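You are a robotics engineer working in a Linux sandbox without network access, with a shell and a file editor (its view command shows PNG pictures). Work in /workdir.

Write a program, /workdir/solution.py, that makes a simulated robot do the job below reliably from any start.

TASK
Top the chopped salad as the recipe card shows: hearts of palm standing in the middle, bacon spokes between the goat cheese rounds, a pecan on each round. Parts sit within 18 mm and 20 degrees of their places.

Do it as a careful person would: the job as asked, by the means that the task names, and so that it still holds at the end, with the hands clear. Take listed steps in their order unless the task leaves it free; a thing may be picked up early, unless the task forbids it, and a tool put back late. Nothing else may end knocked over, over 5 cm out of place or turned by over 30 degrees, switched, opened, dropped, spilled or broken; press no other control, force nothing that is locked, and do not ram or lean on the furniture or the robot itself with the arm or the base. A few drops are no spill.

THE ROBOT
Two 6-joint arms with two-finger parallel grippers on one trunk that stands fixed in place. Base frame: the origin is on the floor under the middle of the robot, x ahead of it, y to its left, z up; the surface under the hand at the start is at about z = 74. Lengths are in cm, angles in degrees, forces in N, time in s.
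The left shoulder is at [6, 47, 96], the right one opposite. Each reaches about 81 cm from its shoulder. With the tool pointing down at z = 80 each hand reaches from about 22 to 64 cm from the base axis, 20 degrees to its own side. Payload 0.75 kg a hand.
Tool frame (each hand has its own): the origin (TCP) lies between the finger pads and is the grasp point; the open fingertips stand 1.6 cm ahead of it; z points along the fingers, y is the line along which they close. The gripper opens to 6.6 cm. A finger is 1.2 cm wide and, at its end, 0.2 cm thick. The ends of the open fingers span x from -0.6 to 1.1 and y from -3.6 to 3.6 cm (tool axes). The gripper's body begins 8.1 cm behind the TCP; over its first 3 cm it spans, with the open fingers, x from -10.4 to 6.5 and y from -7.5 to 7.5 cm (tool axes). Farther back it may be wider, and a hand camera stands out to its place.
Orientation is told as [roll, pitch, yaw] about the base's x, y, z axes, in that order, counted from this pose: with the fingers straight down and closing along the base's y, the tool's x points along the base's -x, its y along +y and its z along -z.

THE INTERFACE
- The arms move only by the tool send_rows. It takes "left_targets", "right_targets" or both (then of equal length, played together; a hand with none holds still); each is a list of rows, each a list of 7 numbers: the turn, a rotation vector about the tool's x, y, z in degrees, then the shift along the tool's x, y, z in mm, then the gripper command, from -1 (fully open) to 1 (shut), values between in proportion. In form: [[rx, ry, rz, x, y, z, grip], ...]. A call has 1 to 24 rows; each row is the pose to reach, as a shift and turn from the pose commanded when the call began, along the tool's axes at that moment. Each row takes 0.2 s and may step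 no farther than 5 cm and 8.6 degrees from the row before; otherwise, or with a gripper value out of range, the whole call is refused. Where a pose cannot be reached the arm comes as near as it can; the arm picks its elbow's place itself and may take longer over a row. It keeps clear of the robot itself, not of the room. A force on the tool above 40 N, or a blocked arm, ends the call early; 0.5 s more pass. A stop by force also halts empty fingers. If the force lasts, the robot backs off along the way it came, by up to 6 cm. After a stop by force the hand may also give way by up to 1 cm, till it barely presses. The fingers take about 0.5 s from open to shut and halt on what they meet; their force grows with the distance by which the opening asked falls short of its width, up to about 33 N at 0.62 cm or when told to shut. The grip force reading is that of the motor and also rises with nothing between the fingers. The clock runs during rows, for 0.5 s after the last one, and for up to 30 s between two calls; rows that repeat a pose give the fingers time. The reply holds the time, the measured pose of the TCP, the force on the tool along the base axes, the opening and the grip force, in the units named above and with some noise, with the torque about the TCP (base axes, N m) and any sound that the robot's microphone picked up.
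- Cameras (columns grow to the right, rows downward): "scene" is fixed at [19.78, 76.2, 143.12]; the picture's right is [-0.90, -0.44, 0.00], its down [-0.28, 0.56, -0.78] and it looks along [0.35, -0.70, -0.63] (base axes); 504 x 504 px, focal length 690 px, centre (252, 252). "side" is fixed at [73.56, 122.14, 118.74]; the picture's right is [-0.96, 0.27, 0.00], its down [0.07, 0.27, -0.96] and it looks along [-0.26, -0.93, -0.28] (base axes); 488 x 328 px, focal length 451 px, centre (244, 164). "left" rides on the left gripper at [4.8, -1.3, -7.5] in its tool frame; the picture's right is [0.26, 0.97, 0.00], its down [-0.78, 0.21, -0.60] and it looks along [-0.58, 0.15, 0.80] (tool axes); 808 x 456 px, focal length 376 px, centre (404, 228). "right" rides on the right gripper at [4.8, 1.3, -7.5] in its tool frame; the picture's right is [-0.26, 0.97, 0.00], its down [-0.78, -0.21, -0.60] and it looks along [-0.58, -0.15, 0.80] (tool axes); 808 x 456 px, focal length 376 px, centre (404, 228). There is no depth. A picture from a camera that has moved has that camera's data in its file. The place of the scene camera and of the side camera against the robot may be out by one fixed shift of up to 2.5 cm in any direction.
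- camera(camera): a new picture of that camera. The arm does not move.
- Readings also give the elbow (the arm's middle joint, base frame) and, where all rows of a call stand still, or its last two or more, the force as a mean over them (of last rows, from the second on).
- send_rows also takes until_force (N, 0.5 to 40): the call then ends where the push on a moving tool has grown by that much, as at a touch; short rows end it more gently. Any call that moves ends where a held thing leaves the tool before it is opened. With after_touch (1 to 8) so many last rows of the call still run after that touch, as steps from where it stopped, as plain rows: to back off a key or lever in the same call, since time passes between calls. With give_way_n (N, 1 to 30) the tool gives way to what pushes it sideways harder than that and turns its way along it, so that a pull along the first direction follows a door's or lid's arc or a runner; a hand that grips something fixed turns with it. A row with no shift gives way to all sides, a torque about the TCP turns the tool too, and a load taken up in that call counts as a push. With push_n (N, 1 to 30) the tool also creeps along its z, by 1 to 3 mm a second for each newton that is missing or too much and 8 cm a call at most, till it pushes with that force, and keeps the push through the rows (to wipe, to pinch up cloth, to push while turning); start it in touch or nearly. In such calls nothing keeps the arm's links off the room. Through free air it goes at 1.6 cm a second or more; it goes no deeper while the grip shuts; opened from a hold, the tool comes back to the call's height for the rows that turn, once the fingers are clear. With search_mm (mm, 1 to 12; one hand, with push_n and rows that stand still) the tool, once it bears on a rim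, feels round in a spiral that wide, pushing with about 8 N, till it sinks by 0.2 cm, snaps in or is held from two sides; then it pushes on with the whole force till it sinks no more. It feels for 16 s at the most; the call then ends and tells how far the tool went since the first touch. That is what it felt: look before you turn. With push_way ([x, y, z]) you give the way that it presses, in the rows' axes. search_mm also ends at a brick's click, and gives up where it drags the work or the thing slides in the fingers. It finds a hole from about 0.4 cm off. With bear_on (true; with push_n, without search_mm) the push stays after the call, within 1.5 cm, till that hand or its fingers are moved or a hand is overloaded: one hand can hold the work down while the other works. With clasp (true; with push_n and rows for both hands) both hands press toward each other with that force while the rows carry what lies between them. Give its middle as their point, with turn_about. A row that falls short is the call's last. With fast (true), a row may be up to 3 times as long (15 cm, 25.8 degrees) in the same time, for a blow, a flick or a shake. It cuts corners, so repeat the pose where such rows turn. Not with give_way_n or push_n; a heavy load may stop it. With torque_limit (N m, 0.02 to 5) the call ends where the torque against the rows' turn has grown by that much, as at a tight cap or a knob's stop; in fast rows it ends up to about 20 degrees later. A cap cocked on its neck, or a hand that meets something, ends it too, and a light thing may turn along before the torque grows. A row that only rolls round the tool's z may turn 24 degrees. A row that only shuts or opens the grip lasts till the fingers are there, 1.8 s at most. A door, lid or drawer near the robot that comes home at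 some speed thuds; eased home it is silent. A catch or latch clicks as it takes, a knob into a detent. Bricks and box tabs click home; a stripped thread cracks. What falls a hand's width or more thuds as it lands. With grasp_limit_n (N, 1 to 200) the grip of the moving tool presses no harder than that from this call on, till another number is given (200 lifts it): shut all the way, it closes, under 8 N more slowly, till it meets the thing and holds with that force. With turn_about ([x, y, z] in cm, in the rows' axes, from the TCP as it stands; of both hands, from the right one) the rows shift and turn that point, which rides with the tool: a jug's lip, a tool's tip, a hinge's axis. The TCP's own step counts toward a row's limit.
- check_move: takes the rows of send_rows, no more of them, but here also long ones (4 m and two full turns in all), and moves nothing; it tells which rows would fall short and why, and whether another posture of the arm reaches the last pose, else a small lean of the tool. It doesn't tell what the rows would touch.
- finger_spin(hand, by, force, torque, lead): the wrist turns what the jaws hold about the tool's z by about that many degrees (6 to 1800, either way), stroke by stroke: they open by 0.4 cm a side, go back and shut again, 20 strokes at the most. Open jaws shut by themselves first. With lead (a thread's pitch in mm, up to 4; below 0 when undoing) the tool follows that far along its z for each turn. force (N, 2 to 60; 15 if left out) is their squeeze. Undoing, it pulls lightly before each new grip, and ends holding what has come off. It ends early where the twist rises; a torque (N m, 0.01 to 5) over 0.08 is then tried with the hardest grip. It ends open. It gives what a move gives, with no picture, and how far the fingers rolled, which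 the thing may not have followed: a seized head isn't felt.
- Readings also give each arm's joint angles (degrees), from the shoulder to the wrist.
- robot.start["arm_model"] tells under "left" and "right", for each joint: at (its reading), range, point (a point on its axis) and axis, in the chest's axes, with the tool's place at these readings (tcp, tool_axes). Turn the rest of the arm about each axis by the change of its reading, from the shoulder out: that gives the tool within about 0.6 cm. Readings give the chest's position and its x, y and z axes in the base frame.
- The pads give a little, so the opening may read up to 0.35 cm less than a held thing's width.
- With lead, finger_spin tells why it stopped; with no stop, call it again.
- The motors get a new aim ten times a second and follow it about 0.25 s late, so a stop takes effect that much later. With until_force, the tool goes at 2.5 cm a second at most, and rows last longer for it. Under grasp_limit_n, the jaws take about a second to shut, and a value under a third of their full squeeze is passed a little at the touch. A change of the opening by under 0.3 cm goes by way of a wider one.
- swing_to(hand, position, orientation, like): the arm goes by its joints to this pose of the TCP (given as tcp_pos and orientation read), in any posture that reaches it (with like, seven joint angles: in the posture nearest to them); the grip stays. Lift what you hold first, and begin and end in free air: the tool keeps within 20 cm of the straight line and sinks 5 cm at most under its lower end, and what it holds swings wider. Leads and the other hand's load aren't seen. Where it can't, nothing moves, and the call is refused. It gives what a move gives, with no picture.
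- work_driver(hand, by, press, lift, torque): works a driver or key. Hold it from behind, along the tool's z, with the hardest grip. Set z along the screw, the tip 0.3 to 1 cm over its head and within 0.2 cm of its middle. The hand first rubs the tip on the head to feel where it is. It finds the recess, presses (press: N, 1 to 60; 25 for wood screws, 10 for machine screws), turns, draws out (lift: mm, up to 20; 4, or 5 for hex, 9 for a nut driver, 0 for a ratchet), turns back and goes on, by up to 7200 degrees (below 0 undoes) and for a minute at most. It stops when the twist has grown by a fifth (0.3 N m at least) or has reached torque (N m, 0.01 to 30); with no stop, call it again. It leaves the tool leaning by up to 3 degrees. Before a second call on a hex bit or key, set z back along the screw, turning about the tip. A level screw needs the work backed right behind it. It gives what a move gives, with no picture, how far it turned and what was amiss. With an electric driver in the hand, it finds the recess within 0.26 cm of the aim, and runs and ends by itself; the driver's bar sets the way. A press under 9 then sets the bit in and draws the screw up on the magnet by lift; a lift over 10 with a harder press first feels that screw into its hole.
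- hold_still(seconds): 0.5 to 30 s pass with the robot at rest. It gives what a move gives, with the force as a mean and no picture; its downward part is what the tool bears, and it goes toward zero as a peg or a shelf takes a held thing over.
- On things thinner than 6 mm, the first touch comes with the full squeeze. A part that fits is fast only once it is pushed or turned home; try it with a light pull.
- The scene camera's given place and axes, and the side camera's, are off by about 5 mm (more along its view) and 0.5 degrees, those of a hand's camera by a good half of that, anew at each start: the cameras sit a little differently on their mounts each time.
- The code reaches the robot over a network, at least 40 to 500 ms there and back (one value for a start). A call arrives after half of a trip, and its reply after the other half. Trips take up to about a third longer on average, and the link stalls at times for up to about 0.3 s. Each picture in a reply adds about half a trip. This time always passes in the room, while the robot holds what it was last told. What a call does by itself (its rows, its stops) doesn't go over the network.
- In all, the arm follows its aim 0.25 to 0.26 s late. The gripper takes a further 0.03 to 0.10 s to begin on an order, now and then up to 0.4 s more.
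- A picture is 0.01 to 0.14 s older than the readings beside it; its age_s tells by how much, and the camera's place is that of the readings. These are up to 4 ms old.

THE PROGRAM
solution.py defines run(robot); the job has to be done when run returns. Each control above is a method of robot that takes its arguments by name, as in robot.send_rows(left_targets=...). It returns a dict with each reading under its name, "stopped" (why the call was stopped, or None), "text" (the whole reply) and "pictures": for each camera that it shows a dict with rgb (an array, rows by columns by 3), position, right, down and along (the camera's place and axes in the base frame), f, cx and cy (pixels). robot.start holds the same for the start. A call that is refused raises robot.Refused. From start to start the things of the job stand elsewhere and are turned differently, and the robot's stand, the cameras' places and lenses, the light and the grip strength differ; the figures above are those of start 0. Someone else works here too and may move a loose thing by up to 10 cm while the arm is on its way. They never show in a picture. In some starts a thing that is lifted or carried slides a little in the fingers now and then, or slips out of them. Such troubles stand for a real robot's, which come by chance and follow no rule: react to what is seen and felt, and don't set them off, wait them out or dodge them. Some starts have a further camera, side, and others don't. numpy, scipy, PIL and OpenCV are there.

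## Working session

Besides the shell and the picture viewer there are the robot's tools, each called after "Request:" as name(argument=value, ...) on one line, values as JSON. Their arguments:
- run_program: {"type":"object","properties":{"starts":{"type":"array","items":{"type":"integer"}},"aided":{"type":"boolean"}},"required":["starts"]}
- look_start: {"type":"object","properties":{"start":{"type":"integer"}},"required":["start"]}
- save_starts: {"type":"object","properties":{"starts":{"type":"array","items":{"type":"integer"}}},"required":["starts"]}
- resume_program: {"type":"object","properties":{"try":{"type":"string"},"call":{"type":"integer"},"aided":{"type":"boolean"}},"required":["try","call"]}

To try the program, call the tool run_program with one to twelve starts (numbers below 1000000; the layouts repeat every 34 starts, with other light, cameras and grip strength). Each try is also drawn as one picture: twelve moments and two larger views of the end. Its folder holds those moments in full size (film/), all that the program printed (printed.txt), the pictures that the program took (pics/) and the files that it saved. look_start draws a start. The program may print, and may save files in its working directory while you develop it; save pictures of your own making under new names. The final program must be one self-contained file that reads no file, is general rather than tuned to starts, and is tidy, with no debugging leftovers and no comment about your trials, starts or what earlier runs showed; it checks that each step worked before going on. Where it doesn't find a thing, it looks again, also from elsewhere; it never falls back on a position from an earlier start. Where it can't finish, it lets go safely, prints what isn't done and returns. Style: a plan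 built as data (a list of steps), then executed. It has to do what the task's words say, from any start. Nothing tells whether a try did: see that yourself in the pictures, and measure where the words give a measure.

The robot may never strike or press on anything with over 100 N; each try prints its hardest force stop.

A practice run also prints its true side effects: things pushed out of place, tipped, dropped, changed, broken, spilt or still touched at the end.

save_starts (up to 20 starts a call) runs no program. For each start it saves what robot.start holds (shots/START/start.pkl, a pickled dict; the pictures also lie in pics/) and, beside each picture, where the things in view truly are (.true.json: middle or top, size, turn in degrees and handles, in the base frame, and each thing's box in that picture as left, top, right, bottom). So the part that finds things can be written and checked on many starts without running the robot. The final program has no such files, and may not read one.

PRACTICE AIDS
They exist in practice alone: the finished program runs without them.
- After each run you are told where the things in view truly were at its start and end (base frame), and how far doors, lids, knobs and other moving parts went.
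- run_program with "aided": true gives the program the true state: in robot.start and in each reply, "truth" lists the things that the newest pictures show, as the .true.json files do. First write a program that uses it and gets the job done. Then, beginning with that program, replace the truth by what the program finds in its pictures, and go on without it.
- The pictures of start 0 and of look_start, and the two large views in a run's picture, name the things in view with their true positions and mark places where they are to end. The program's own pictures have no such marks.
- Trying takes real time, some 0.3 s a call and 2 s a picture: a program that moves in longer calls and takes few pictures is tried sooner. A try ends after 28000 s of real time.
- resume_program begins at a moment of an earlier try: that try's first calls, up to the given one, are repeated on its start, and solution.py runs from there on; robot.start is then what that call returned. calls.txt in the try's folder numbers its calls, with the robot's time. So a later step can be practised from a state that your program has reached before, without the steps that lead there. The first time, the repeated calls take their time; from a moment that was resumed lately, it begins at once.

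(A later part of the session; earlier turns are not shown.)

```bash
cd /workdir && cat src/20_view.py
```

```text
# ---------------------------------------------------------------- pictures and calibration

# Outline of a finger in the tool frame: x, distance outward from its pad, z.
FINGER = np.array([[-0.15, 0, 1.6], [0.9, 0, 1.6], [-0.15, 0.2, 1.6], [0.9, 0.2, 1.6],
                   [-0.9, 0, -3.4], [2.2, 0, -3.4], [-0.9, 2.0, -3.4], [2.2, 2.0, -3.4],
                   [-1.3, 0, -5.5], [3.1, 0, -5.5], [-1.3, 2.7, -5.5], [3.1, 2.7, -5.5]])
OPPONENTS = np.array([[1 / 3, 0, 1], [1 / 3, 1, -1], [1 / 3, -1, 0]], np.float32)


def camera_axes(picture):
    axes = np.transpose([picture["right"], picture["down"], picture["along"]])
    return Rotation.from_matrix(axes).as_matrix()


def dilate(mask, size):
    disc = cv2.getStructuringElement(cv2.MORPH_ELLIPSE, (size, size))
    return cv2.dilate(mask.astype(np.uint8), disc) > 0


def blur(image, sigma):
    return cv2.GaussianBlur(image.astype(np.float32), (0, 0), sigma)


def sample(image, pixels):
    """The image's values at any array of pixel positions; zero outside it."""
    count = pixels.size // 2
    block = np.zeros((count // 512 + 1, 512, 2), np.float32)
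    block.reshape(-1, 2)[:count] = np.clip(pixels, -9999, 9999).reshape(-1, 2)
    values = cv2.remap(image, block, None, cv2.INTER_LINEAR).reshape(-1, *image.shape[2:])[:count]
    return values.reshape(*pixels.shape[:-1], *image.shape[2:]).astype(np.float32)


def flat_grid(middle, half, spacing, height):
    """Level points around middle, indexed by x and then by y."""
    xs, ys = (m + np.arange(-round(h / spacing), round(h / spacing) + 1) * spacing
              for m, h in zip(middle, np.broadcast_to(half, 2)))
    return np.stack(np.broadcast_arrays(xs[:, None], ys[None], height), axis=-1)


class View:
    """A hand camera's picture, with the camera's calibrated pose."""

    def __init__(self, arm, picture):
        self.arm, self.rgb, self.width = arm, picture["rgb"], arm.width
        self.focal, self.centre = picture["f"], np.array([picture["cx"], picture["cy"]]) - 0.5
        axes = camera_axes(picture) @ arm.mount_axes.T
        self.reading = (picture["position"] - axes @ arm.mount_place, axes)
        self.locate()
        fingers = np.zeros(self.rgb.shape[:2], np.uint8)
        for side in (-1, 1):
            outline = self.tip + ((FINGER + [0, self.width / 2, 0]) * [1, side, 1] - TIP) @ self.tool.T
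            cv2.fillConvexPoly(fingers, cv2.convexHull(self.project(outline).astype(np.int32)), 1)
        clear = ~dilate(fingers | (dilate(fingers, 41) & self.dark_parts()), 9)
        self.masked = np.dstack([cv2.GaussianBlur(self.rgb, (0, 0), 0.7), clear.astype(np.uint8) * 255])

    def locate(self):
        self.place, self.axes = self.arm.true_camera(*self.reading, self.arm.errors)
        self.tip, self.tool = self.arm.true_pose(*self.reading)

    def depth(self, points):
        return (points - self.place) @ self.axes[:, 2]

    def project(self, points):
        local = (points - self.place) @ self.axes
        return local[..., :2] / np.maximum(local[..., 2:], 0.05) * self.focal + self.centre

    def rays(self, pixels):
        """Directions of pixels in the camera's own axes."""
        flat = (pixels - self.centre) / self.focal
        return np.concatenate([flat, np.ones_like(flat[..., :1])], axis=-1)

    def on_level(self, pixels, height):
        rays = self.rays(pixels) @ self.axes.T
        return self.place + rays * (height - self.place[2]) / np.minimum(rays[..., 2:], -1e-3)

    def colours(self, points):
        """Brightness, yellowness and redness against the marble's, and whether each point is in view."""
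        values = sample(self.masked, self.project(points))
        return np.log(values[..., :3] + 10) @ OPPONENTS - self.arm.marble, values[..., 3] > 250

    def hiding(self, hulls):
        """This view with the given bodies counted as out of view."""
        view, hidden = copy(self), np.zeros(self.rgb.shape[:2], np.uint8)
        for hull in hulls:
            if self.depth(hull).min() > 1:
                cv2.fillConvexPoly(hidden, cv2.convexHull(self.project(hull).astype(np.int32)), 1)
        view.masked = self.masked.copy()
        view.masked[dilate(hidden, 3), 3] = 0
        return view

    def dark_parts(self):
        """The large dark regions that reach the picture's lower edge: the fingers."""
        value = blur(self.rgb.max(axis=2), 0.8)
        dark = ~dilate(value > np.percentile(value, 25) + 38, 3)
        count, labels = cv2.connectedComponents(dilate(dark, 3).astype(np.uint8))
        return np.isin(labels, [n for n in np.unique(labels[-1]) if n])

    def fingertip_corner(self, side):
        """Ray to the outer corner of an open finger's tip, or None if it doesn't stand out."""
        expected = self.project(self.tip + self.tool @ (TIP_CORNER * [1, side, 1] - TIP))
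        pixels = np.argwhere(self.dark_parts())[:, ::-1]
        pixels = pixels[norm(pixels - expected, axis=1) < 55]
        if len(pixels) < 100:
            return None
        corner = pixels[np.argmax(pixels @ [-0.7 * side, -1])]
        return self.rays(corner.astype(float)) if norm(corner - expected) < 40 else None

    def vein_features(self):
        """SIFT features of the bare marble, seen from above: table points, rays and descriptors."""
        scale, size = 11.0, 640
        middle = self.place[:2] + self.axes[:2, 2] * 14
        offsets = (np.arange(size) - size / 2) / scale
        grid = np.stack(np.broadcast_arrays(middle[0] + offsets[None], middle[1] + offsets[:, None], TABLE), axis=-1)
        colour = sample(blur(self.rgb, 0.8), self.project(grid))
        grey = colour.mean(axis=2)
        inside = (grid[..., 0] > 20) & (grid[..., 0] < 72) & (abs(grid[..., 1]) < 56) & (norm(grid - self.place, axis=2) < 48)
        inside &= grey > 65
        if inside.sum() < 5000:
            return None
        tint = colour / (grey[..., None] + 1)
        foreign = inside & (norm(tint - np.median(tint[inside], axis=0), axis=2) > 0.16)
        bare = (~dilate(~inside, 7) & ~dilate(~dilate(~foreign, 3), 25)).astype(np.float32)
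        level = blur(grey * bare, 13) / (blur(bare, 13) + 1e-4)
        veins = np.clip(128 + 700 * bare * (grey / (level + 1) - 1), 0, 255).astype(np.uint8)
        keys, descriptors = cv2.SIFT_create(1200, contrastThreshold=0.012).detectAndCompute(
            veins, (~dilate(bare == 0, 9)).astype(np.uint8))
        if len(keys) < 12:
            return None
        flat = middle + (np.array([key.pt for key in keys]) - size / 2) / scale
        return flat, self.rays(self.project(np.c_[flat, np.full(len(flat), TABLE)])), descriptors


def match_veins(first, second, radius):
    """Index pairs of features that show the same spot of the table."""
    near = (norm(first[0][:, None] - second[0][None], axis=2) < radius).astype(np.uint8)
    pairs = np.array([(m[0].queryIdx, m[0].trainIdx) for m in cv2.BFMatcher().knnMatch(first[2], second[2], 2, near)
                      if len(m) == 2 and m[0].distance < min(0.72 * m[1].distance, 270)])
    if len(pairs) < 10:
        return []
    _, agree = cv2.findHomography(first[0][pairs[:, 0]], second[0][pairs[:, 1]], cv2.RANSAC, 0.15)
    if agree is None or agree.sum() < 10:
        return []
    return np.random.default_rng(0).permutation(pairs[agree.ravel() > 0])[:30]


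def calibrate(arms, views):
    """Fit the arms' joint offsets and camera mounts so that all views agree on the table.

    Returns the typical disagreement that is left.
    """
    features = [view.vein_features() for view in views]
    links = [(i, j, features[i][1][a], features[j][1][b]) for i, j in combinations(range(len(views)), 2)
             if features[i] and features[j] for a, b in match_veins(features[i], features[j], 9.0)]
    if len(links) < 150:
        return np.inf
    first, second, first_rays, second_rays = map(np.array, zip(*links))
    own = [np.array([view.arm is arm for view in views]) for arm in arms]
    tcps, tools = (np.array(part) for part in zip(*[view.reading for view in views]))
    corners = []
    for n, side in product(range(len(arms)), (-1, 1)):
        seen = [view.fingertip_corner(side) for view in views if view.arm is arms[n] and view.width > FULL_OPENING - 0.1]
        seen = [ray for ray in seen if ray is not None]
        if seen:
            corners.append((n, TIP_CORNER * [1, side, 1], np.median(seen, axis=0)))
    spread = np.tile([0.6, 0.3, 0.4, 3, 3, 3] + [0.4] * 3 + [0.3, 0.3, 0.4], len(arms))

    def gaps(errors):
        places, axes = np.zeros_like(tcps), np.zeros_like(tools)
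        for arm, mine, error in zip(arms, own, errors):
            places[mine], axes[mine] = arm.true_camera(tcps[mine], tools[mine], error)
        spots = []
        for index, rays in ((first, first_rays), (second, second_rays)):
            rays = apply(axes[index], rays)
            spots.append(places[index, :2] + rays[:, :2] * (TABLE - places[index, 2:]) / rays[:, 2:])
        return spots[0] - spots[1]

    def residuals(flat, tolerance):
        errors = flat.reshape(-1, 12)
        gap = gaps(errors)
        size = np.maximum(norm(gap, axis=1, keepdims=True) / tolerance, 1e-6)
        parts = [(gap * np.sqrt(np.log1p(size ** 2)) / size / 0.3).ravel(), flat / spread]
        for n, corner, ray in corners:
            local = (corner - arms[n].mount_place - errors[n, 9:]) @ turn(errors[n, 6:9]) @ arms[n].mount_axes
            parts.append((local[:2] / local[2] - ray[:2]) / 0.004)
        return np.concatenate(parts)

    flat = np.concatenate([arm.errors for arm in arms])
    for tolerance in (2.0, 0.5, 0.15):
        flat = least_squares(residuals, flat, args=(tolerance,), x_scale=spread, max_nfev=25).x
    for arm, error in zip(arms, flat.reshape(-1, 12)):
        arm.errors = error
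    for view in views:
        view.locate()
    return float(np.median(norm(gaps(flat.reshape(-1, 12)), axis=1)))


def balance(arm, views):
    """Take the marble's colour in this arm's camera as neutral."""
    table = flat_grid((46, 0), (24, 54), 1.0, TABLE)
    values = np.concatenate([sample(view.masked, view.project(table)).reshape(-1, 4) for view in views if view.arm is arm])
    values = values[(values[:, 3] > 250) & (values[:, :3].max(axis=1) > 80), :3]
    colours = np.log(values + 10) @ OPPONENTS
    plain = (values.max(axis=1) < 250) & (norm(colours[:, 1:] - [0.11, 0.07], axis=1) < 0.16)
    if plain.sum() > 100:
        arm.marble = np.median(colours[plain], axis=0)


# Survey poses of the left hand, mirrored for the right: fingertips, lean, yaw.
SURVEY = [((34, 22, 91), (0, 0), -130), ((50, 30, 97), (-9, 4), -60), ((58, 30, 97), (19, -6), -30),
          ((58, 18, 97), (17, -10), 0), ((46, 42, 92), (-10, 1), 30), ((30, 26, 88), (0, 0), 60),
          ((38, 22, 97), (16, -12), 110), ((54, 10, 97), (16, -12), 110), ((58, 38, 97), (20, -3), 140),
          ((38, 34, 97), (19, -8), 120)]
REST = ((27, 40, 98), (0, 0), 0)


def mirrored(arm, pose):
    tip, lean, yaw = pose
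    return np.multiply(tip, [1.0, arm.sign, 1]), leaning_axes(np.multiply(lean, [1, arm.sign]), yaw * arm.sign)
```

```bash
cd /workdir && cat src/30_find.py
```

```text
# ---------------------------------------------------------------- finding things

BOARD_HALF = np.array([11.5, 8.5, 0.5])
BOARD_TOP, RIM_FOOT, RIM_TOP, SALAD_TOP = 75.0, 75.2, 76.2, 76.8
PLATE_RADIUS, SALAD_RADIUS, BLUE_RADIUS = 13.5, 10.1, 13.0
WORK_AREA = ((49.5, 0), (29.5, 59))        # middle and half size of the table's free part

# The diced tomato as the card shows it, in the plate's frame: it tells how the plate is turned.
TOMATOES = np.array([[6.2, -6.3], [5.4, -2.6], [4.4, 1.9], [3.7, -1.9], [2.2, 2.4], [1.7, -2.0], [0, 8.8], [0.1, 3.4],
                     [-1.9, 2.9], [-2.3, 3.3], [-1.0, -8.4], [-4.1, 7.9], [-5.4, 7.9], [-5.5, 5.7], [-5.0, 4.3],
                     [-4.4, 1.4], [-6.2, 2.1], [-7.8, 2.8]])


def ramp(value, zero, one):
    return np.clip((value - zero) / (one - zero), 0, 1)


def is_brown(colour):
    return ramp(colour[..., 2], 0.12, 0.26)


def is_cream(colour):
    lime = colour[..., 1] - colour[..., 2]
    return ramp(lime, 0.02, 0.07) * ramp(lime, 0.32, 0.22) * ramp(colour[..., 2], 0.14, 0.07)


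def is_white(colour):
    lime = colour[..., 1] - colour[..., 2]
    return ramp(abs(lime), 0.17, 0.09) * ramp(colour[..., 2], 0.14, 0.07) * ramp(colour[..., 0], -1.0, -0.6)


def is_pale(colour):
    lime = colour[..., 1] - colour[..., 2]
    return ramp(abs(lime - 0.07), 0.27, 0.17) * ramp(colour[..., 2], 0.3, 0.2) * ramp(colour[..., 0], -1.4, -1.0)


def is_blue(colour):
    return ramp(colour[..., 1], -0.18, -0.32)


def contrast(first, second):
    return np.tanh(np.sqrt((first - second) ** 2 @ np.array([8, 50, 50], np.float32)))


@dataclass(eq=False)
class Kind:
    """A kind of part.  Its outline is that of a prism over a superellipse."""
    name: str
    size: tuple
    colour: object          # how much a colour looks like it
    squareness: float       # the superellipse's exponent
    thickness: float        # the prism's height
    sharpness: float        # how closely the prism follows the real outline
    doubt: float            # the outline match below which it isn't there

    def __post_init__(self):
        self.half, self.round = np.divide(self.size, 2), self.size[0] == self.size[1]
        circle = heading(np.linspace(0, 360, 721))
        curve = circle * self.half / norm(circle, self.squareness, axis=1, keepdims=True)
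        arc = np.r_[0, np.cumsum(norm(np.diff(curve, axis=0), axis=1))]
        count = 4 * round(arc[-1] / 1.7)
        rim = curve[np.searchsorted(arc, np.linspace(0, arc[-1], 2 * count, endpoint=False))]
        along = unit(np.roll(rim[::2], -1, axis=0) - rim[::2])
        outward, up, spacing = np.cross(along, UP), np.tile(UP, (count, 1)), arc[-1] / count
        levels = int(0.8 * self.thickness / spacing)
        edges = [(rim[1::2] + up * z * self.thickness / 2, along, outward, up * z, np.full(count, spacing)) for z in (1, -1)]
        edges += [(rim[::2] + up * self.thickness * ((i + 0.5) / levels - 0.5), up, outward, np.roll(outward, 1, axis=0),
                   np.full(count, self.thickness / levels)) for i in range(levels)]
        self.edge, self.tangent, self.face, self.other_face, self.length = map(np.concatenate, zip(*edges))
        self.crease = self.round & (self.other_face[:, 2] != 0)
        self.hull = np.concatenate([rim[::2] + UP * self.half[2], rim[::2] - UP * self.half[2]])

    def depth(self, axes):
        """How far the lowest point lies below the centre."""
        return (axes[..., 2, :] @ self.hull.T).max(axis=-1)

    def evidence(self, inside, outside):
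        """How well two colours fit the inside and the outside of this kind's outline."""
        own, foreign, step = self.colour(inside), 1 - self.colour(outside), contrast(inside, outside)
        if self.colour is is_brown:
            return own * foreign * (0.6 + 0.4 * step)
        return 0.3 * own * foreign + 0.7 * step * is_pale(inside) * (0.7 + 0.3 * own)

    def match(self, centres, axes, views, margin=0.0):
        """For each pose, the share of its outline that the views confirm."""
        confirmed, seen, whole = np.zeros((3, len(centres)))
        for view in views:
            eye = apply(axes.transpose(0, 2, 1), view.place - centres)
            front, other_front = (eye @ face.T > (self.edge * face).sum(axis=1) for face in (self.face, self.other_face))
            pose, edge = np.nonzero((front != other_front) | (front & self.crease))
            normal = np.cross(self.tangent[edge], unit(eye[pose] - self.edge[edge]))
            weight = norm(normal, axis=1) * self.length[edge] * 20 / norm(eye[pose], axis=1)
            normal = unit(normal) * np.sign((normal * (self.face + self.other_face)[edge]).sum(axis=1, keepdims=True))
            points = centres[pose] + apply(axes[pose], self.edge[edge])
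            step = apply(axes[pose], normal) * max(margin, self.sharpness)
            colours, clear = view.colours(np.array([points - step, points + step]))
            shown = weight * clear.all(axis=0)
            confirmed += np.bincount(pose, shown * self.evidence(*colours), len(centres))
            seen += np.bincount(pose, shown, len(centres))
            whole += np.bincount(pose, weight, len(centres))
        hidden = 0.1 * (whole - seen)
        return (confirmed + self.doubt * hidden) / (np.maximum(seen, 0.45 * whole / max(len(views), 1)) + hidden + 1e-6)


PALM = Kind("heart of palm", (2.4, 2.4, 2.6), is_cream, squareness=2, thickness=2.6, sharpness=0.14, doubt=0.42)
CHEESE = Kind("goat cheese round", (3.8, 3.8, 1.6), is_white, squareness=2, thickness=1.6, sharpness=0.15, doubt=0.42)
BACON = Kind("bacon strip", (6.2, 2.1, 1.0), is_brown, squareness=12, thickness=0.2, sharpness=0.25, doubt=0.58)
PECAN = Kind("pecan", (3.6, 2.1, 0.9), is_brown, squareness=2.6, thickness=0.4, sharpness=0.15, doubt=0.62)
KINDS = (PALM, CHEESE, BACON, PECAN)
EACH = 3                    # parts of each kind


@dataclass(eq=False)
class Part:
    """A part's pose: x along it, z up; a bacon strip has its fat edge at +y."""
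    kind: Kind
    centre: np.ndarray
    axes: np.ndarray
    quality: float = 0.0
    studied: bool = False   # whether it was looked at closely from three sides

    @property
    def tilt(self):
        return float(angle_between(self.axes[:, 2], UP))

    @property
    def merit(self):
        return (self.quality - self.kind.doubt) * self.kind.half[0]

    @property
    def hull(self):
        return self.centre + self.kind.hull @ self.axes.T

    @property
    def clear(self):
        return self.quality > self.kind.doubt + 0.12

    def becomes(self, other):
        self.centre, self.axes, self.quality, self.studied = other.centre, other.axes, other.quality, other.studied

    def covers(self, point):
        return (abs((point - self.centre) @ self.axes) < self.kind.half + [0.5, 0.5, 0.3]).all()

    def overlaps(self, other):
        stacked = {self.kind, other.kind} == {CHEESE, PECAN}
        return not stacked and (self.covers(other.centre) or other.covers(self.centre))


def optimise(score, spread, rounds, count=96):
    """Cross-entropy search around zero.  score takes the trials and how coarsely to judge them."""
    rng, mean, spread = np.random.default_rng(0), np.zeros(len(spread)), np.array(spread, float)
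    for _ in range(rounds):
        trials = mean + rng.normal(size=(count, len(mean))) * spread
        best = trials[np.argsort(-score(trials, min(1.2 * spread[:2].mean(), 0.45)))[:count // 8]]
        mean, spread = best.mean(axis=0), 0.65 * best.std(axis=0) + 0.35 * spread
    return mean


def refine(part, views, spread, rounds, ground=None, frame=np.eye(3)):
    """Shift and turn a part along and about frame's axes till its outline fits best.

    It keeps to the ground, given as a low and a high relief, or else near to where it was thought to be.
    """
    def posed(changes):
        return part.centre + changes[..., :3] @ frame.T, turn(changes[..., 3:] @ frame.T) @ part.axes

    def score(changes, margin):
        centres, axes = posed(changes)
        if ground is None:
            penalty = 0.01 * norm(changes / np.maximum(spread, 1e-6), axis=1)
        else:
            hulls = centres[:, None] + part.kind.hull @ axes.swapaxes(1, 2)
            over_low, over_high = ((hulls[..., 2] - relief.at(hulls)).min(axis=1) for relief in ground)
            penalty = 0.1 * np.clip(np.maximum(-over_low, over_high) - 0.25, 0, 1.5)
        return part.kind.match(centres, axes, views, margin) - penalty

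    change = optimise(score, spread, rounds)
    return Part(part.kind, *posed(change), score(change[None], 0.0)[0], part.studied)


def propped(part, ground):
    """Whether something under a part is high enough to hold it aslant."""
    heights, (low, high) = part.hull[:, 2], (relief.at(part.hull) for relief in ground)
    return ((high > low[np.argmin(heights)] + 0.3) & (abs(heights - high) < 0.5)).any()


def fit_part(kind, centre, views, relief):
    """The pose near centre that the views confirm best: level if possible, else leaning or on its side."""
    ground = relief.widened(-0.4), relief.widened(0.4)

    def best(parts):
        return max(parts, key=lambda part: part.quality)

    def settled(stances):
        coarse = best(refine(Part(kind, centre, axes), views, [0.7, 0.7, 0.5, 0, 0, 18], 4, ground) for axes in stances)
        return refine(coarse, views, [0.25, 0.25, 0.25, 0, 0, 8], 6, ground)

    spins = turn(UP * np.array([[0], [45], [90], [135]]))
    part = settled(spins[:1] if kind.round else spins)
    if kind is PALM or part.quality < kind.doubt + 0.15:
        toppled = settled(spins @ turn([90, 0, 0]))
        if toppled.quality > part.quality + (0 if kind is PALM else 0.1):
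            part = toppled
    if len(views) > 1 and part.quality > 0.7 * kind.doubt:
        tilts = turn(heading(np.arange(0, 360, 90.0) + bearing(part.axes[:, 0])) * 28)
        leaning = best(refine(Part(kind, part.centre, tilt @ part.axes), views, [0.25] * 3 + [10, 10, 6], 3, ground) for tilt in tilts)
        leaning = refine(leaning, views, [0.15] * 3 + [8, 8, 4], 7, ground)
        needed = 0.02 if kind is not PALM and propped(leaning, ground) else 0.15
        if leaning.quality > part.quality + needed and angle_between(leaning.axes[:, 2], part.axes[:, 2]) > 9:
            part = leaning
    if part.axes[2, 2] < 0:
        part.axes = part.axes * [1, -1, -1]
    if kind is not PALM and part.tilt > 45:
        part.quality -= 0.12
    if kind is BACON and fat_side(part, views) < 0:
        part.axes = part.axes * [-1, -1, 1]
    return part


def fat_side(part, views):
    """Positive if a bacon strip is paler along its +y edge."""
    lines = part.centre + flat_grid((0, 0), (2.4, 0.8), 0.2, 0.0)[:, [0, 1, -2, -1]] @ part.axes.T
    total = 0.0
    for view in views:
        colours, clear = view.colours(lines)
        paleness = (colours @ [0.3, 1, -1]) * (is_brown(colours) > 0.3)
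        total += (paleness @ [-1, -1, 1, 1])[clear.all(axis=1)].sum() / norm(view.place - part.centre)
    return total


def showing(views, point, count=5):
    """The nearest views that show a point."""
    return sorted((view for view in views if view.colours(point)[1] and view.depth(point) < 48),
                  key=lambda view: norm(view.place - point))[:count]


def likely_spots(kind, views, grid):
    """Points of a grid of centres where the views show a blob of this kind, the best first."""
    ring = heading(np.arange(0, 360, 45.0))[:, :2]
    total, weights = np.zeros(grid.shape[:2]), np.zeros(grid.shape[:2])
    for view in views:
        shown = view.colours(grid)[1] & (norm(grid - view.place, axis=-1) < 48)
        centres, around = grid[shown][:, None], ring @ view.axes[:, :2].T
        inner, _ = view.colours(centres + around * 0.5 * kind.half[1])
        outer, clear = view.colours(centres + around * (kind.half[1] + 0.9))
        weight = clear * ramp(norm(centres - view.place, axis=2), 55, 20)
        total[shown] += (kind.evidence(inner, outer) * kind.colour(inner) * weight).mean(axis=1)
        weights[shown] += weight.mean(axis=1)
    score = blur(total / (weights + 0.3), 1.0)
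    peaks = (score >= cv2.dilate(score, np.ones((7, 7)))) & (score > 0.22)
    return grid[peaks][np.argsort(-score[peaks])]


def overhead(views, grid, layer):
    """The mean of layer(colours) over the views that show each point of a level grid."""
    total, weights = 0.0, 0.0
    for view in views:
        colours, clear = view.colours(grid)
        weight = ~dilate(~clear, 5) * ramp(norm(grid - view.place, axis=-1), 62, 25)
        total, weights = total + layer(colours) * weight, weights + weight
    return total / (weights + 0.05)


def best_spot(image, kernel):
    response = cv2.filter2D(image.astype(np.float32), -1, np.float32(kernel / kernel.sum()), borderType=cv2.BORDER_CONSTANT)
    spot = np.unravel_index(np.argmax(response), response.shape)
    return response[spot], spot


def find_plate(views):
    """The middle of the salad's top and the plate's axes, or None."""
    middle, half = WORK_AREA
    for spacing in (0.5, 0.1):
        grid = flat_grid(middle, half, spacing, RIM_TOP)
        radius = norm(flat_grid((0, 0), 14.5, spacing, 0.0), axis=-1)
        share, spot = best_spot(overhead(views, grid, is_blue), np.exp(-((radius - BLUE_RADIUS) / 0.45) ** 2))
        middle, half = grid[spot][:2], 15.5
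    red = blur(overhead(views, flat_grid(middle, 11, 0.1, SALAD_TOP), is_brown), 1.5)
    specks = blur(np.maximum(red - cv2.morphologyEx(red, cv2.MORPH_OPEN, np.ones((11, 11))), 0), 2.5)
    yaws = np.arange(0, 360, 1.0)
    spots = (turn(UP * yaws[:, None])[:, :2, :2] @ TOMATOES.T).transpose(0, 2, 1)
    fit = np.sqrt(sample(specks, spots[..., ::-1] / 0.1 + 110)).mean(axis=1)
    yaw = yaws[np.argmax(fit)]
    if share < 0.2 or fit.max() < 1.15 * fit[abs(wrap(yaws - yaw)) > 15].max():
        return None
    return np.r_[middle, SALAD_TOP], turn(UP * yaw)


def find_boards(views):
    """The corners of the two prep boards, one on each side, from their edges."""
    def steepness(colours):
        return sum(contrast(np.roll(colours, 1, axis), np.roll(colours, -1, axis)) for axis in (0, 1))

    grid = flat_grid(*WORK_AREA, 0.25, BOARD_TOP - 0.1)
    edges = np.minimum(overhead(views, grid, steepness), 0.7)
    edges, window, boards = edges - blur(edges, 3), flat_grid((0, 0), 14.5, 0.25, 0.0), []
    for side in (1, -1):
        fits = []
        for yaw in np.arange(0, 180, 2.0):
            outline = (abs(window @ turn(UP * yaw)) - BOARD_HALF)[..., :2].max(axis=-1)
            fits.append((*best_spot(edges * (grid[..., 1] * side > -2), np.exp(-(outline / 0.3) ** 2)), yaw))
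        _, spot, yaw = max(fits)
        boards.append(grid[spot] * [1, 1, 0] + UP * (BOARD_TOP - BOARD_HALF[2])
                      + np.array(list(product((-1, 1), repeat=3))) * BOARD_HALF @ turn(UP * yaw).T)
    return boards


class Relief:
    """A height map of the table, the plate and the bodies that lie about."""
    SPACING, MIDDLE, HALF = 0.2, (50, 0), (45, 75)
    GRID = flat_grid(MIDDLE, HALF, SPACING, 0.0)

    def __init__(self, plate, hulls):
        self.heights = np.full(self.GRID.shape[:2], TABLE, np.float32)
        for hull in sorted(hulls, key=lambda hull: hull[:, 2].max()):
            outline = cv2.convexHull(np.round(self.pixels(hull) * 16).astype(np.int32))
            cv2.fillConvexPoly(self.heights, outline, float(hull[:, 2].max()), shift=4)
        radius = np.hypot(self.GRID[..., 0] - plate[0], self.GRID[..., 1] - plate[1])
        dish = np.interp(radius, [SALAD_RADIUS, PLATE_RADIUS], [RIM_FOOT, RIM_TOP], left=SALAD_TOP, right=TABLE)
        self.heights = np.maximum(self.heights, dish.astype(np.float32))

    def pixels(self, points):
        return (points[..., :2] - self.MIDDLE + self.HALF)[..., ::-1] / self.SPACING

    def widened(self, margin):
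        size, wider = 2 * round(abs(margin) / self.SPACING) + 1, copy(self)
        disc = cv2.getStructuringElement(cv2.MORPH_ELLIPSE, (size, size))
        wider.heights = (cv2.dilate if margin > 0 else cv2.erode)(self.heights, disc)
        return wider

    def at(self, points):
        column, row = np.moveaxis(np.round(self.pixels(points)).astype(int), -1, 0)
        return self.heights[row.clip(0, self.heights.shape[0] - 1), column.clip(0, self.heights.shape[1] - 1)]


class Scene:
    """What the pictures have shown of the plate, the boards and the parts."""

    def __init__(self, middle, axes):
        self.middle, self.axes, self.boards, self.parts = middle, axes, [], []

    def of(self, kind):
        return [part for part in self.parts if part.kind is kind]

    def lacks(self, kind):
        return len(self.of(kind)) < EACH

    def has_room(self, new):
        return self.lacks(new.kind) and not any(new.overlaps(part) for part in self.parts)

    def on_plate(self, part):
        return norm((part.centre - self.middle)[:2]) < PLATE_RADIUS

    def relief(self, *without):
        return Relief(self.middle, self.boards + [part.hull for part in self.parts if part not in without])

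    def lies_plainly(self, part):
        """Whether a part lies level on the table or a board, with no edge under or right beside it."""
        level = abs(wrap(part.tilt, 90)) < 9 and np.ptp(self.relief(part).widened(0.4).at(part.hull)) < 0.3
        return level and not self.on_plate(part)

    def plate_has_moved(self, views):
        rim = heading(np.arange(0, 360, 3.0))[:, None] * (BLUE_RADIUS + np.array([[-0.4], [0], [0.4]]))
        blue = []
        for view in views:
            colours, clear = view.colours(self.middle + rim + UP * (RIM_TOP - SALAD_TOP))
            lit = clear & ((colours[..., 0] > -1.1) | (is_blue(colours) > 0.5))
            blue += list(is_blue(colours).max(axis=1)[lit.all(axis=1)])
        return len(blue) > 15 and np.mean(blue) < 0.4

    def unblocked(self, views, centre, *without):
        """The views, less what the parts that stand higher than centre cover in them."""
        hulls = [part.hull for part in self.parts if part not in without and norm(part.centre - centre) < 9]
        return [view.hiding([hull for hull in hulls if hull[:, 2].max() > centre[2] + 0.3]) for view in views]

    def fit(self, kind, centre, views, *without):
        """The part of this kind near centre; its merit tells whether it is there at all."""
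        above = [part for part in self.parts if part.centre[2] > centre[2] + 0.9]
        return fit_part(kind, centre, self.unblocked(showing(views, centre), centre, *without), self.relief(*without, *above))

    def candidates(self, kinds, views, fits=(), area=WORK_AREA, tries=7):
        """The given fits and new ones to what the views show besides the known parts, the best first."""
        grid, fits, kept = flat_grid(*area, 0.4, 0.0), list(fits), []
        grid[..., 2] = np.maximum(self.relief().at(grid), (TABLE + BOARD_TOP) / 2)

        def explained(kind, spot):
            return any(part.kind.colour is kind.colour and part.covers(np.r_[spot[:2], part.centre[2]])
                       for part in self.parts + [fit for fit in fits if fit.quality > 0.85])

        for kind in kinds:
            spots = (spot for spot in likely_spots(kind, views, grid + UP * kind.half[2])
                     if (abs(spot[:2] - WORK_AREA[0]) < WORK_AREA[1]).all() and showing(views, spot) and not explained(kind, spot))
            for spot in islice(spots, tries):
                fits.append(self.fit(kind, spot, views))
        for fit in sorted(fits, key=lambda part: -part.merit):
            if not any(fit.overlaps(part) for part in kept):
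                kept.append(fit)
        return kept
```

```bash
cd /workdir && cat dev/trace.py dev/load.py dev/tr.py dev/calls.py dev/b8.py dev/b2.py; ls runs; ls runs/014_start1
```

```text
# ==== development tracing (not part of the final program)
import pickle as _pk, time as _tm
np.set_printoptions(precision=2, suppress=True, linewidth=200)
_LOG = dict(views=[], events=[]); _F = open('trace.txt', 'w'); _ST = dict(clock=0, truth={}, n=0, off=np.zeros(3))
def _say(*a):
    print('%6.1f' % _ST['clock'], *a, file=_F, flush=True)
def _p(p):
    return 'None' if p is None else '%s%s t%d y%d q%.2f' % (p.kind.name[0], p.centre, p.tilt, bearing(p.axes[:, 0]), p.quality)
def _tr(p):
    T = [t for t in _ST.get('last') or [] if t['name'][0] == {'p': 'c'}.get(p.kind.name[0], p.kind.name[0]) and t['size'][0] < 7]
    if not T: return ''
    t = min(T, key=lambda t: norm(t['centre'] - p.centre)); return ' TRUE%s t%d y%d' % (np.array(t['centre']), t['tilt'], t['yaw'])
class _Rec:
    def __init__(s, robot): s.r = robot; s.start = robot.start; s.Refused = robot.Refused; s.last = robot.start
    def send_rows(s, **k):
        r = s.last = s.r.send_rows(**k); _ST['clock'] = r['clock']; _ST['n'] += 1
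        if r.get('truth'): _ST['last'] = r['truth']
        _LOG.setdefault('calls', []).append((_ST['n'], {n: v for n, v in r.items() if n not in ('truth', 'text', 'pictures')}))
        side = 'left' if 'left_targets' in k else 'right'
        extra = [l for l in r['text'].split('\n') if any(w in l.lower() for w in ('sound', 'short', 'heard', 'left the', 'out of reach', 'would meet'))]
        if r['stopped'] or extra: _say('   !call', _ST['n'], str(r['stopped']).replace('the force on the tool changed by as much as was asked; the commanded pose now lies on the row', '')[:110], r[side + '_contact_force'], 'w', r[side + '_width'], [e[:110] for e in extra])
        return r
    def camera(s, camera):
        r = s.r.camera(camera=camera); _ST['n'] += 1
        if r.get('truth'): _ST['last'] = r['truth']
        _LOG['views'].append(dict(cam=camera, call=_ST['n'], pic={k: v for k, v in r['pictures'][camera].items() if k != 'rgb'}, truth=r.get('truth'),
                                  read={n: v for n, v in s.last.items() if n not in ('truth', 'text', 'pictures')}))
        return r
def _wrap(cls, name, before=None, after=None):
    f = cls[name] if isinstance(cls, dict) else getattr(cls, name)
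    def g(*a, **k):
        if before: before(*a, **k)
        r = f(*a, **k)
        if after: after(r, *a, **k)
        return r
    if isinstance(cls, dict): cls[name] = g
    else: setattr(cls, name, staticmethod(g) if isinstance(cls.__dict__[name], staticmethod) else g)
def _ev(tag, **k): _LOG['events'].append(dict(tag=tag, view=len(_LOG['views']) - 1, **k))
def _d(p): return p and (p.kind.name, p.centre.copy(), p.axes.copy(), p.quality)
def _lean(ax): return 'lean%d' % angle_between(ax[:, 2], -UP)
_wrap(globals(), 'calibrate', after=lambda r, arms, v: (_say('cal', round(r, 3), *[a.errors for a in arms]), _LOG.update(errors=[a.errors for a in arms])))
_wrap(Cook, 'survey', lambda c: _say('SURVEY'), lambda r, c: (_say('plate', c.scene.middle, round(bearing(c.scene.axes[:, 0])), '\n' + '\n'.join('       ' + _p(p) for p in c.scene.parts)),
      _ev('scene', plate=(c.scene.middle, c.scene.axes), boards=c.scene.boards, parts=[_d(p) for p in c.scene.parts])))
_wrap(Cook, 'adopt', lambda c, cand, looks: (_ST.update(known=list(c.scene.parts)), _say('  cands', ' ; '.join(_p(p) for p in cand[:2])) if len(c.scene.parts) > 10 and len(cand) > 1 else 0))
_wrap(Cook, 'study', after=lambda r, c, p, v: (_say('  study', _p(p), '->', _p(r), _tr(r)), _ev('study', prior=_d(p), part=_d(r))))
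def _new(c): return [p for p in c.scene.parts if p not in _ST['before']]
_wrap(Cook, 'find_again', lambda c, p: (_ST.update(before=list(c.scene.parts)), _say('AGAIN call', _ST['n'], _p(p))),
      lambda r, c, p: (_say('  ->', *[_p(q) + _tr(q) for q in _new(c)[:2]]), _ev('again', parts=[_d(q) for q in _new(c)])))
_wrap(Cook, 'review', lambda c: _say('REVIEW'), lambda r, c: (_say(' ; '.join(_p(p) for p in c.scene.parts if norm(p.centre - c.scene.middle) < 14)), _ev('review', parts=[_d(p) for p in c.scene.parts])))
_wrap(Cook, 'pick', lambda c, k: _say('PICK call', _ST['n'], k.arm.side, 'cost %.1f' % k.cost, _p(k.part), '=>', _p(k.goal)), lambda r, c, k: _say('  picked', r, 'w', k.arm.width))
_wrap(Cook, 'confirm', after=lambda r, c, p, v: (_say('  confirm', _p(r), _tr(p)), _ev('confirm', prior=_d(p), part=_d(r), parts=[_d(q) for q in c.scene.parts])))
_wrap(Cook, 'place', after=lambda r, c, k: (_say('  placed', r, _p(k.part), 'err', k.part.centre - k.goal.centre, _tr(k.part)), _ev('placed', part=_d(k.part))))
_wrap(Cook, 'hold_seen', after=lambda r, kind, h, v: (_say('  hold', 'unseen' if r is h else '', 'w', v.width, 'shift', (h.tips[0] @ h.axes[0] - r.tips[0] @ r.axes[0]), 'turn', rotvec_of(r.axes[0].T @ h.axes[0])),
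      _ev('hold', kind=kind.name, nominal=(h.tips, h.axes, h.widths), seen=(r.tips, r.axes, r.widths))))
_wrap(Cook, 'way_out', lambda *a: _say('WAY OUT'))
_wrap(Cook, 'go', after=lambda r, a, pose: r or _say('GO False', pose[0], _lean(pose[1])))
_wrap(Scene, 'plate_has_moved', after=lambda r, s, v: r and _say('PLATE MOVED?', len(v), 'call', _ST['n']))
_wrap(Arm, 'ease_to', lambda a, *x, **k: _ST.update(n0=_ST['n']), lambda r, a, tip, ax, *x, **k: _say('  ease', tip, _lean(ax), 'slack %.1f' % a.slack(tip, ax), 'short', tip - a.pose[0], 'calls', _ST['n'] - _ST['n0'], 'aim-pose', a.aimed[0] - a.pose[0], 'F', a.reply[a.side + '_contact_force']))
_run = run
def run(robot):
    import traceback
    try: _run(_Rec(robot))
    except Exception: traceback.print_exc(file=_F); traceback.print_exc()
    _say('END cpu %.0f pictures %d calls %d' % (_tm.process_time(), len(_LOG['views']), _ST['n']))
    _pk.dump(dict(start=robot.start, **_LOG), open('log.pkl', 'wb'))
import pickle,glob,os,sys,time,types,json
import numpy as np, cv2
np.set_printoptions(precision=2, suppress=True, linewidth=200)
def lib():
    m=types.ModuleType('sol'); sys.modules['sol']=m
    for f in sorted(glob.glob('/workdir/src/*.py')):
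        exec(compile(open(f).read(),f,'exec'),m.__dict__)
    return m
S=lib()
class Fake:
    def __init__(s,start): s.start=start
class Run:
    def __init__(s,name,recal=False):
        s.path=p='/workdir/runs/'+name; s.d=d=pickle.load(open(p+'/log.pkl','rb'))
        s.arms={k:S.Arm(Fake(d['start']),k) for k in('left','right')}
        s.files=[f for f in sorted(glob.glob(p+'/pics/*.png'),key=lambda f:int(os.path.basename(f).split('_')[0])) if not os.path.basename(f).startswith('000_')]
        s.n=len(d['views']); s.cache={}; s.events=d['events']
        if 'errors' in d:
            for a,e in zip(s.arms.values(),d['errors']): a.errors=e
        first=[e['view'] for e in s.events if e['tag']=='scene']
        s.survey=[s[i] for i in range(min(20,s.n))]
        if recal: print(S.calibrate(list(s.arms.values()),s.survey))
        for a in s.arms.values(): S.balance(a,s.survey)
    def __getitem__(s,i):
        if i not in s.cache:
            e=s.d['views'][i]; a=s.arms[e['cam']]; a.reply={**a.reply,**e['read']}
            assert e['cam'] in s.files[i]
            v=S.View(a,{**e['pic'],'rgb':cv2.imread(s.files[i])[:,:,::-1].copy()}); v.truth=e.get('truth'); v.call=e['call']; v.index=i; s.cache[i]=v
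        return s.cache[i]
    def at(s,call): return [i for i,e in enumerate(s.d['views']) if e['call']>=call][0]
    def part(s,d): return S.Part({k.name:k for k in S.KINDS}[d[0]],d[1],d[2],d[3])
    def scene(s,view=0):
        e=[e for e in s.events if e['tag']=='scene']; e=([x for x in e if x['view']<=view] or e[:1])[-1]
        sc=S.Scene(*e['plate']); sc.boards=e['boards']; sc.parts=[s.part(p) for p in e['parts']]; return sc
def outline(kind,c,R,v):
    eye=R.T@(v.place-c); f=[face@eye>(kind.edge*face).sum(1) for face in(kind.face,kind.other_face)]
    return c+kind.edge[f[0]!=f[1]]@R.T
def draw(v,c,parts=(),px=30,half=4,cls=None):
    p=v.project(c); sc=v.focal/v.depth(c); n=int(2*half*px); k=px/sc
    src=v.rgb[:,:,::-1]
    if cls:
        col=np.log(v.masked[...,:3].astype(np.float32)+10)@S.OPPONENTS-v.arm.marble
        src=np.dstack([(cls(col)*255).astype(np.uint8)]*3)
    im=cv2.warpAffine(src,np.array([[k,0,n/2-k*p[0]],[0,k,n/2-k*p[1]]]),(n,n),flags=cv2.INTER_CUBIC)
    for part,col in zip(parts,[(255,0,0),(0,0,255),(0,255,255),(255,0,255)]*5):
        if part is None: continue
        for q in (v.project(outline(part.kind,part.centre,part.axes,v))-p)*k+n/2: cv2.circle(im,tuple(int(round(z)) for z in q),1,col,-1)
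    return im
def sheet(ims,cols,name):
    ims=list(ims); ims+=[ims[0]*0]*(-len(ims)%cols)
    cv2.imwrite(name,np.vstack([np.hstack(ims[i:i+cols]) for i in range(0,len(ims),cols)]))
def P(p): return 'None' if p is None else '%s%s t%d y%d q%.2f' % (p.kind.name[0], p.centre, p.tilt, S.bearing(p.axes[:, 0]), p.quality)
import sys,re
# compact digest of a trace: only what is out of the ordinary
lim=45
for name in sys.argv[1:]:
    L=open('/workdir/runs/%s/trace.txt'%name).read().split('\n'); print('==',name); shown=0; pick=''
    for n,l in enumerate(L):
        odd=any(w in l for w in ('SURVEY','  ->','False','confirm None','WAY','unseen','END','Error','Trace','File','MOVED','cands')) or ('!call' in l and "'s line" not in l)
        if l.strip()=='0.0 SURVEY': continue
        for tag,t in (('short',0.45),('err',0.7),('turn',12)):
            m=re.search(tag+r' \[(.*?)\]',l)
            if m and max(abs(float(x)) for x in m.group(1).split())>t: odd=True
        if 'PICK' in l: pick=l
        if 'REVIEW' in l: pick=l
        if odd:
            def sq(l): return re.sub(r'(\d+\.\d)\d',r'\1',re.sub(r' +',' ',l).replace('[ ','[').replace(' ]',']')).strip()
            if pick and 'END' not in l: print(sq(pick)[:120]); pick=''
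            print('   ',sq(l if 'END' in l else l[6:])[:135]); shown+=1
            if shown>lim: print('...',L[-2]); break
import pickle,sys,numpy as np
np.set_printoptions(precision=2,suppress=True,linewidth=200)
d=pickle.load(open('/workdir/runs/%s/log.pkl'%sys.argv[1],'rb')); side={'l':'left','r':'right'}[sys.argv[2]]
for rng in sys.argv[3:]:
    a,b=map(int,rng.split('-')); print('--')
    for n,r in d['calls']:
        if a<=n<=b: print(n,*r[side+'_tcp_pos'],'F',*r[side+'_contact_force'],'w',r[side+'_width'],'g',r[side+'_finger_force'],'STOP' if r['stopped'] else '')
# board movement over time, from the truth
import pickle,sys,numpy as np
for name in sys.argv[1:]:
    d=pickle.load(open('/workdir/runs/%s/log.pkl'%name,'rb')); last={}; out=[]
    for v in d['views']:
        for t in v['truth'] or []:
            if t['size'][0]>7:
                c=np.array(t['centre']); k=t['name']
                if k in last and np.linalg.norm(c-last[k][0])>0.25: out.append('%s %d-%d %s'%(k[:5],last[k][1],v['call'],np.round(c-last[k][0],1)[:2]))
                last[k]=(c,v['call'])
    print(name,out)
import re,sys
for name in sys.argv[2:]:
    L=open('/workdir/runs/%s/trace.txt'%name).read().split('\n'); cur=None
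    for l in L+['0 PICK']:
        if 'PICK' in l:
            if cur and cur['k'] in sys.argv[1] and 'e' in cur: print(name[4:].replace('start',''),' '.join(re.sub(r' +',' ',str(v)) for v in cur.values()))
            m=re.search(r'call (\d+) (\w)\w+ cost (\S+) (\w)\[(.*?)\] t(\d+)',l)
            cur=m and dict(c=m[1],a=m[2],k=m[4],p='('+','.join('%.0f'%float(x) for x in m[5].split())+')t'+m[6])
        elif cur:
            m=re.search(r'ease .*(lean\d+) slack (\S+) short \[(.*?)\].*F \[(.*?)\]',l)
            if m and 'e' not in cur: cur['e']='%s s%s dz%.2f Fz%s'%(m[1],m[2],float(m[3].split()[2]),m[4].split(',')[2])
            m=re.search(r'picked (\w)\w+ w (\S+)',l)
            if m: cur['r']=m[1]+' w'+m[2]
            m=re.search(r'hold .* w (\S+) shift \[(.*?)\] turn \[(.*?)\]',l)
            if m: cur['h']='w%s sh(%s) pitch%.0f'%(m[1],','.join('%.1f'%float(x) for x in m[2].split()),float(m[3].split()[1]))
            if 'left the tool' in l: cur['x']='SLIP'
002_start1
004_start0
005_start0
006_start25
007_start24
008_start14
008_start3
008_start30
008_start8
009_start12
009_start14
009_start18
009_start3
009_start36
009_start4
009_start7
009_start8
010_start0
010_start19
011_start0
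012_start19
013_start0
013_start12
013_start3
013_start5
013_start7
013_start8
014_start1
014_start12
014_start5
014_start56
014_start65
014_start8
calls.txt
film
film.png
log.pkl
pics
printed.txt
solution.py
trace.txt
```

```bash
cd /workdir && python3 dev/calls.py 014_start56 l 147-158 240-250 352-360; python3 dev/calls.py 014_start56 r 147-158 166-174 240-250 | awk 'NR<40'; python3 dev/b8.py 014_start56 014_start1 014_start12 014_start5 014_start8 014_start65; head -c 1500 runs/014_start56/calls.txt
```

```text
--
147 28.19 39.73 100.07 F 0.6 0.2 0.0 w 6.6 g 0.1 
148 28.19 39.73 100.07 F 0.1 0.1 0.1 w 6.6 g 0.1 
149 28.19 39.73 100.07 F 0.2 -0.3 -0.3 w 6.6 g 0.1 
151 28.19 39.73 100.08 F 0.5 0.1 0.2 w 6.6 g 0.1 
152 28.19 39.73 100.08 F 0.0 0.6 -0.3 w 6.6 g 0.1 
153 28.19 39.73 100.08 F 0.0 0.3 0.5 w 6.6 g 0.1 
154 28.19 39.73 100.08 F 0.0 0.2 -0.7 w 6.6 g 0.1 
155 28.19 39.73 100.08 F 0.4 -0.2 0.2 w 6.6 g 0.1 
156 28.19 39.73 100.08 F 0.4 -1.0 -0.3 w 6.6 g 0.0 
157 28.19 39.73 100.08 F 0.3 -0.3 1.3 w 6.6 g 0.0 
--
240 28.18 39.73 100.1 F 0.6 -1.7 0.5 w 6.6 g 0.0 
241 28.18 39.73 100.1 F 0.0 -0.2 0.6 w 6.6 g 0.1 
242 28.18 39.73 100.1 F 0.3 -0.6 -0.7 w 6.6 g 0.0 
243 28.18 39.73 100.1 F -0.4 0.2 -0.6 w 6.6 g 0.1 
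244 28.18 39.73 100.1 F 0.3 -0.1 -0.1 w 6.6 g 0.1 
245 28.18 39.73 100.1 F 0.2 1.1 0.1 w 6.6 g 0.1 
246 28.18 39.73 100.1 F -0.2 -1.1 0.0 w 6.6 g 0.1 
247 28.18 39.73 100.1 F 0.5 0.8 0.0 w 6.6 g 0.1 
249 28.18 39.73 100.1 F 0.2 0.3 0.1 w 6.6 g 0.0 
--
352 68.51 23.9 78.69 F 9.3 -4.0 -3.9 w 3.68 g 10.0 
353 31.8 -0.55 86.03 F -2.3 6.6 0.5 w 3.68 g 9.5 
355 32.09 -1.05 79.66 F -0.1 -0.8 2.1 w 3.68 g 9.6 
356 32.1 -1.04 79.61 F -0.2 -1.0 1.7 w 3.68 g 9.6 
357 32.11 -1.01 79.57 F -0.2 -0.5 1.7 w 3.68 g 9.6 
358 32.09 -0.92 79.36 F -1.2 1.1 1.0 w 5.53 g 0.1 
359 32.01 -0.57 83.66 F -0.1 -0.9 -3.2 w 5.53 g 0.2 
360 39.22 1.43 89.34 F -2.3 2.3 0.7 w 6.6 g 0.1 
--
147 52.94 -26.83 87.87 F 6.9 2.9 -1.8 w 6.63 g 0.1 
148 43.08 -38.25 85.85 F 4.4 3.2 -3.5 w 6.63 g 0.1 
149 41.04 -40.45 79.4 F 0.2 0.9 3.0 w 6.63 g 0.1 
151 40.06 -45.35 77.08 F 1.9 0.5 1.1 w 4.81 g 0.1 
152 39.6 -46.34 75.9 F 1.0 0.7 1.6 w 3.87 g 0.0 
153 39.47 -46.59 75.57 F 3.8 4.3 8.2 w 3.92 g 0.3 
154 39.36 -46.54 75.55 F 1.5 0.9 2.5 w 2.76 g 3.0 
155 39.48 -46.62 75.57 F 3.3 2.3 6.2 w 3.87 g 0.1 
156 39.2 -47.11 80.77 F 4.0 1.5 -3.3 w 3.94 g 0.1 
157 42.04 -41.59 88.89 F 2.8 0.8 -1.6 w 6.6 g 0.0 
--
166 39.57 -44.86 77.1 F 0.8 1.3 0.5 w 4.49 g 0.2 
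167 39.35 -46.27 75.87 F 1.8 1.4 0.8 w 4.28 g 0.0 
168 39.33 -46.61 75.59 F 1.4 1.9 4.8 w 4.29 g 0.1 
169 39.33 -46.58 75.57 F 1.9 5.2 10.0 w 4.27 g 1.0 
170 39.16 -46.61 75.57 F 0.3 4.7 10.5 w 3.34 g 4.6 
171 39.26 -46.59 75.57 F 2.9 2.1 3.8 w 4.18 g 0.1 
172 38.94 -47.03 81.05 F 3.2 1.4 -4.1 w 4.23 g 0.1 
173 41.65 -41.63 88.69 F -0.2 -0.1 -3.3 w 6.61 g 0.0 
--
240 72.63 -42.75 76.37 F -8.5 -1.1 2.2 w 4.69 g 0.1 
241 72.99 -42.84 76.09 F -9.8 -1.1 5.7 w 4.72 g 0.1 
242 73.07 -42.83 76.09 F -3.5 1.1 4.3 w 4.74 g 0.5 
243 73.1 -42.78 76.04 F 0.3 3.7 9.1 w 4.74 g 1.0 
244 73.06 -43.02 76.04 F -4.9 2.5 10.4 w 3.45 g 1.4 
245 73.14 -43.43 76.08 F 0.4 0.8 3.6 w 4.7 g 0.0 
246 72.72 -44.09 79.89 F 6.4 0.8 -3.6 w 4.7 g 0.0 
247 67.57 -38.11 87.2 F 7.2 1.2 -1.3 w 6.62 g 0.0 
249 64.22 -44.46 86.53 F -1.0 0.4 -0.6 w 6.62 g 0.0 
014_start56 ['white 181-191 [0.3 0.1]', 'white 407-419 [ 0.7 -0.7]', 'white 432-441 [1.  0.1]', 'white 447-455 [0.8 0. ]', 'white 483-490 [ 0.6 -0.1]']
014_start1 ['white 482-491 [0.5 0.3]']
014_start12 ['white 339-346 [0.3 0. ]']
014_start5 ['white 394-403 [0.7 0.3]', 'white 412-422 [0.6 0.4]']
014_start8 ['white 308-317 [-0.3  0. ]']
014_start65 ['white 216-225 [-0.6  0.5]', 'white 409-417 [ 0.3 -0.1]']
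1 2.5 s send_rows
2 7.3 s send_rows
3 8.3 s send_rows
4 8.6 s camera
5 12.6 s send_rows
6 12.8 s camera
7 16.0 s send_rows
8 16.3 s camera
9 18.9 s send_rows
10 19.1 s camera
11 22.3 s send_rows
12 22.6 s camera
13 25.6 s send_rows
14 25.9 s camera
15 29.5 s send_rows
16 29.7 s camera
17 32.5 s send_rows
18 32.8 s camera
19 36.1 s send_rows
20 36.4 s camera
21 39.2 s send_rows
22 39.5 s camera
23 44.6 s send_rows
24 45.8 s send_rows
25 50.6 s send_rows
26 51.6 s send_rows
27 51.8 s camera
28 55.6 s send_rows
29 55.9 s camera
30 59.1 s send_rows
31 59.3 s camera
32 61.9 s send_rows
33 62.2 s camera
34 65.4 s send_rows
35 65.7 s camera
36 68.6 s send_rows
37 68.9 s camera
38 72.5 s send_rows
39 72.8 s camera
40 75.5 s send_rows
41 75.8 s camera
42 79.2 s send_rows
43 79.5 s camera
44 82.3 s send_rows
45 82.6 s camera
46 114.4 s send_rows
47 115.6 s send_rows
48 120.6 s send_rows
49 120.8 s camera
50 125.8 s send_rows
51 126.8 s send_rows
52 127.1 s camera
53 132.1 s send_rows
54 133.1 s send_rows
55 133.3 s camera
56 148.5 s send_rows
57 150.3 s send_rows
58 154.7 s send_rows
59 155.0 s camera
60 156.8 s send_rows
61 159.0 s send_rows
62 160.4 s send_rows
63 163.4 s send_rows
64 165.0 s send_rows
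65 168.5 s send_rows
66 168.8 s camera
67 170.4 s send_rows
68 172.2 s send_rows
69 173.6 s send_rows
70 174.8 s send_rows
71 176.6 s send_rows
72 178.6 s send_rows
73 183.2 s send_rows
74 183.5 s camera
75 189.3 s send_rows
76 192.0 s send_rows
77 192.3 s camera
78 194.4 s send_rows
7
```

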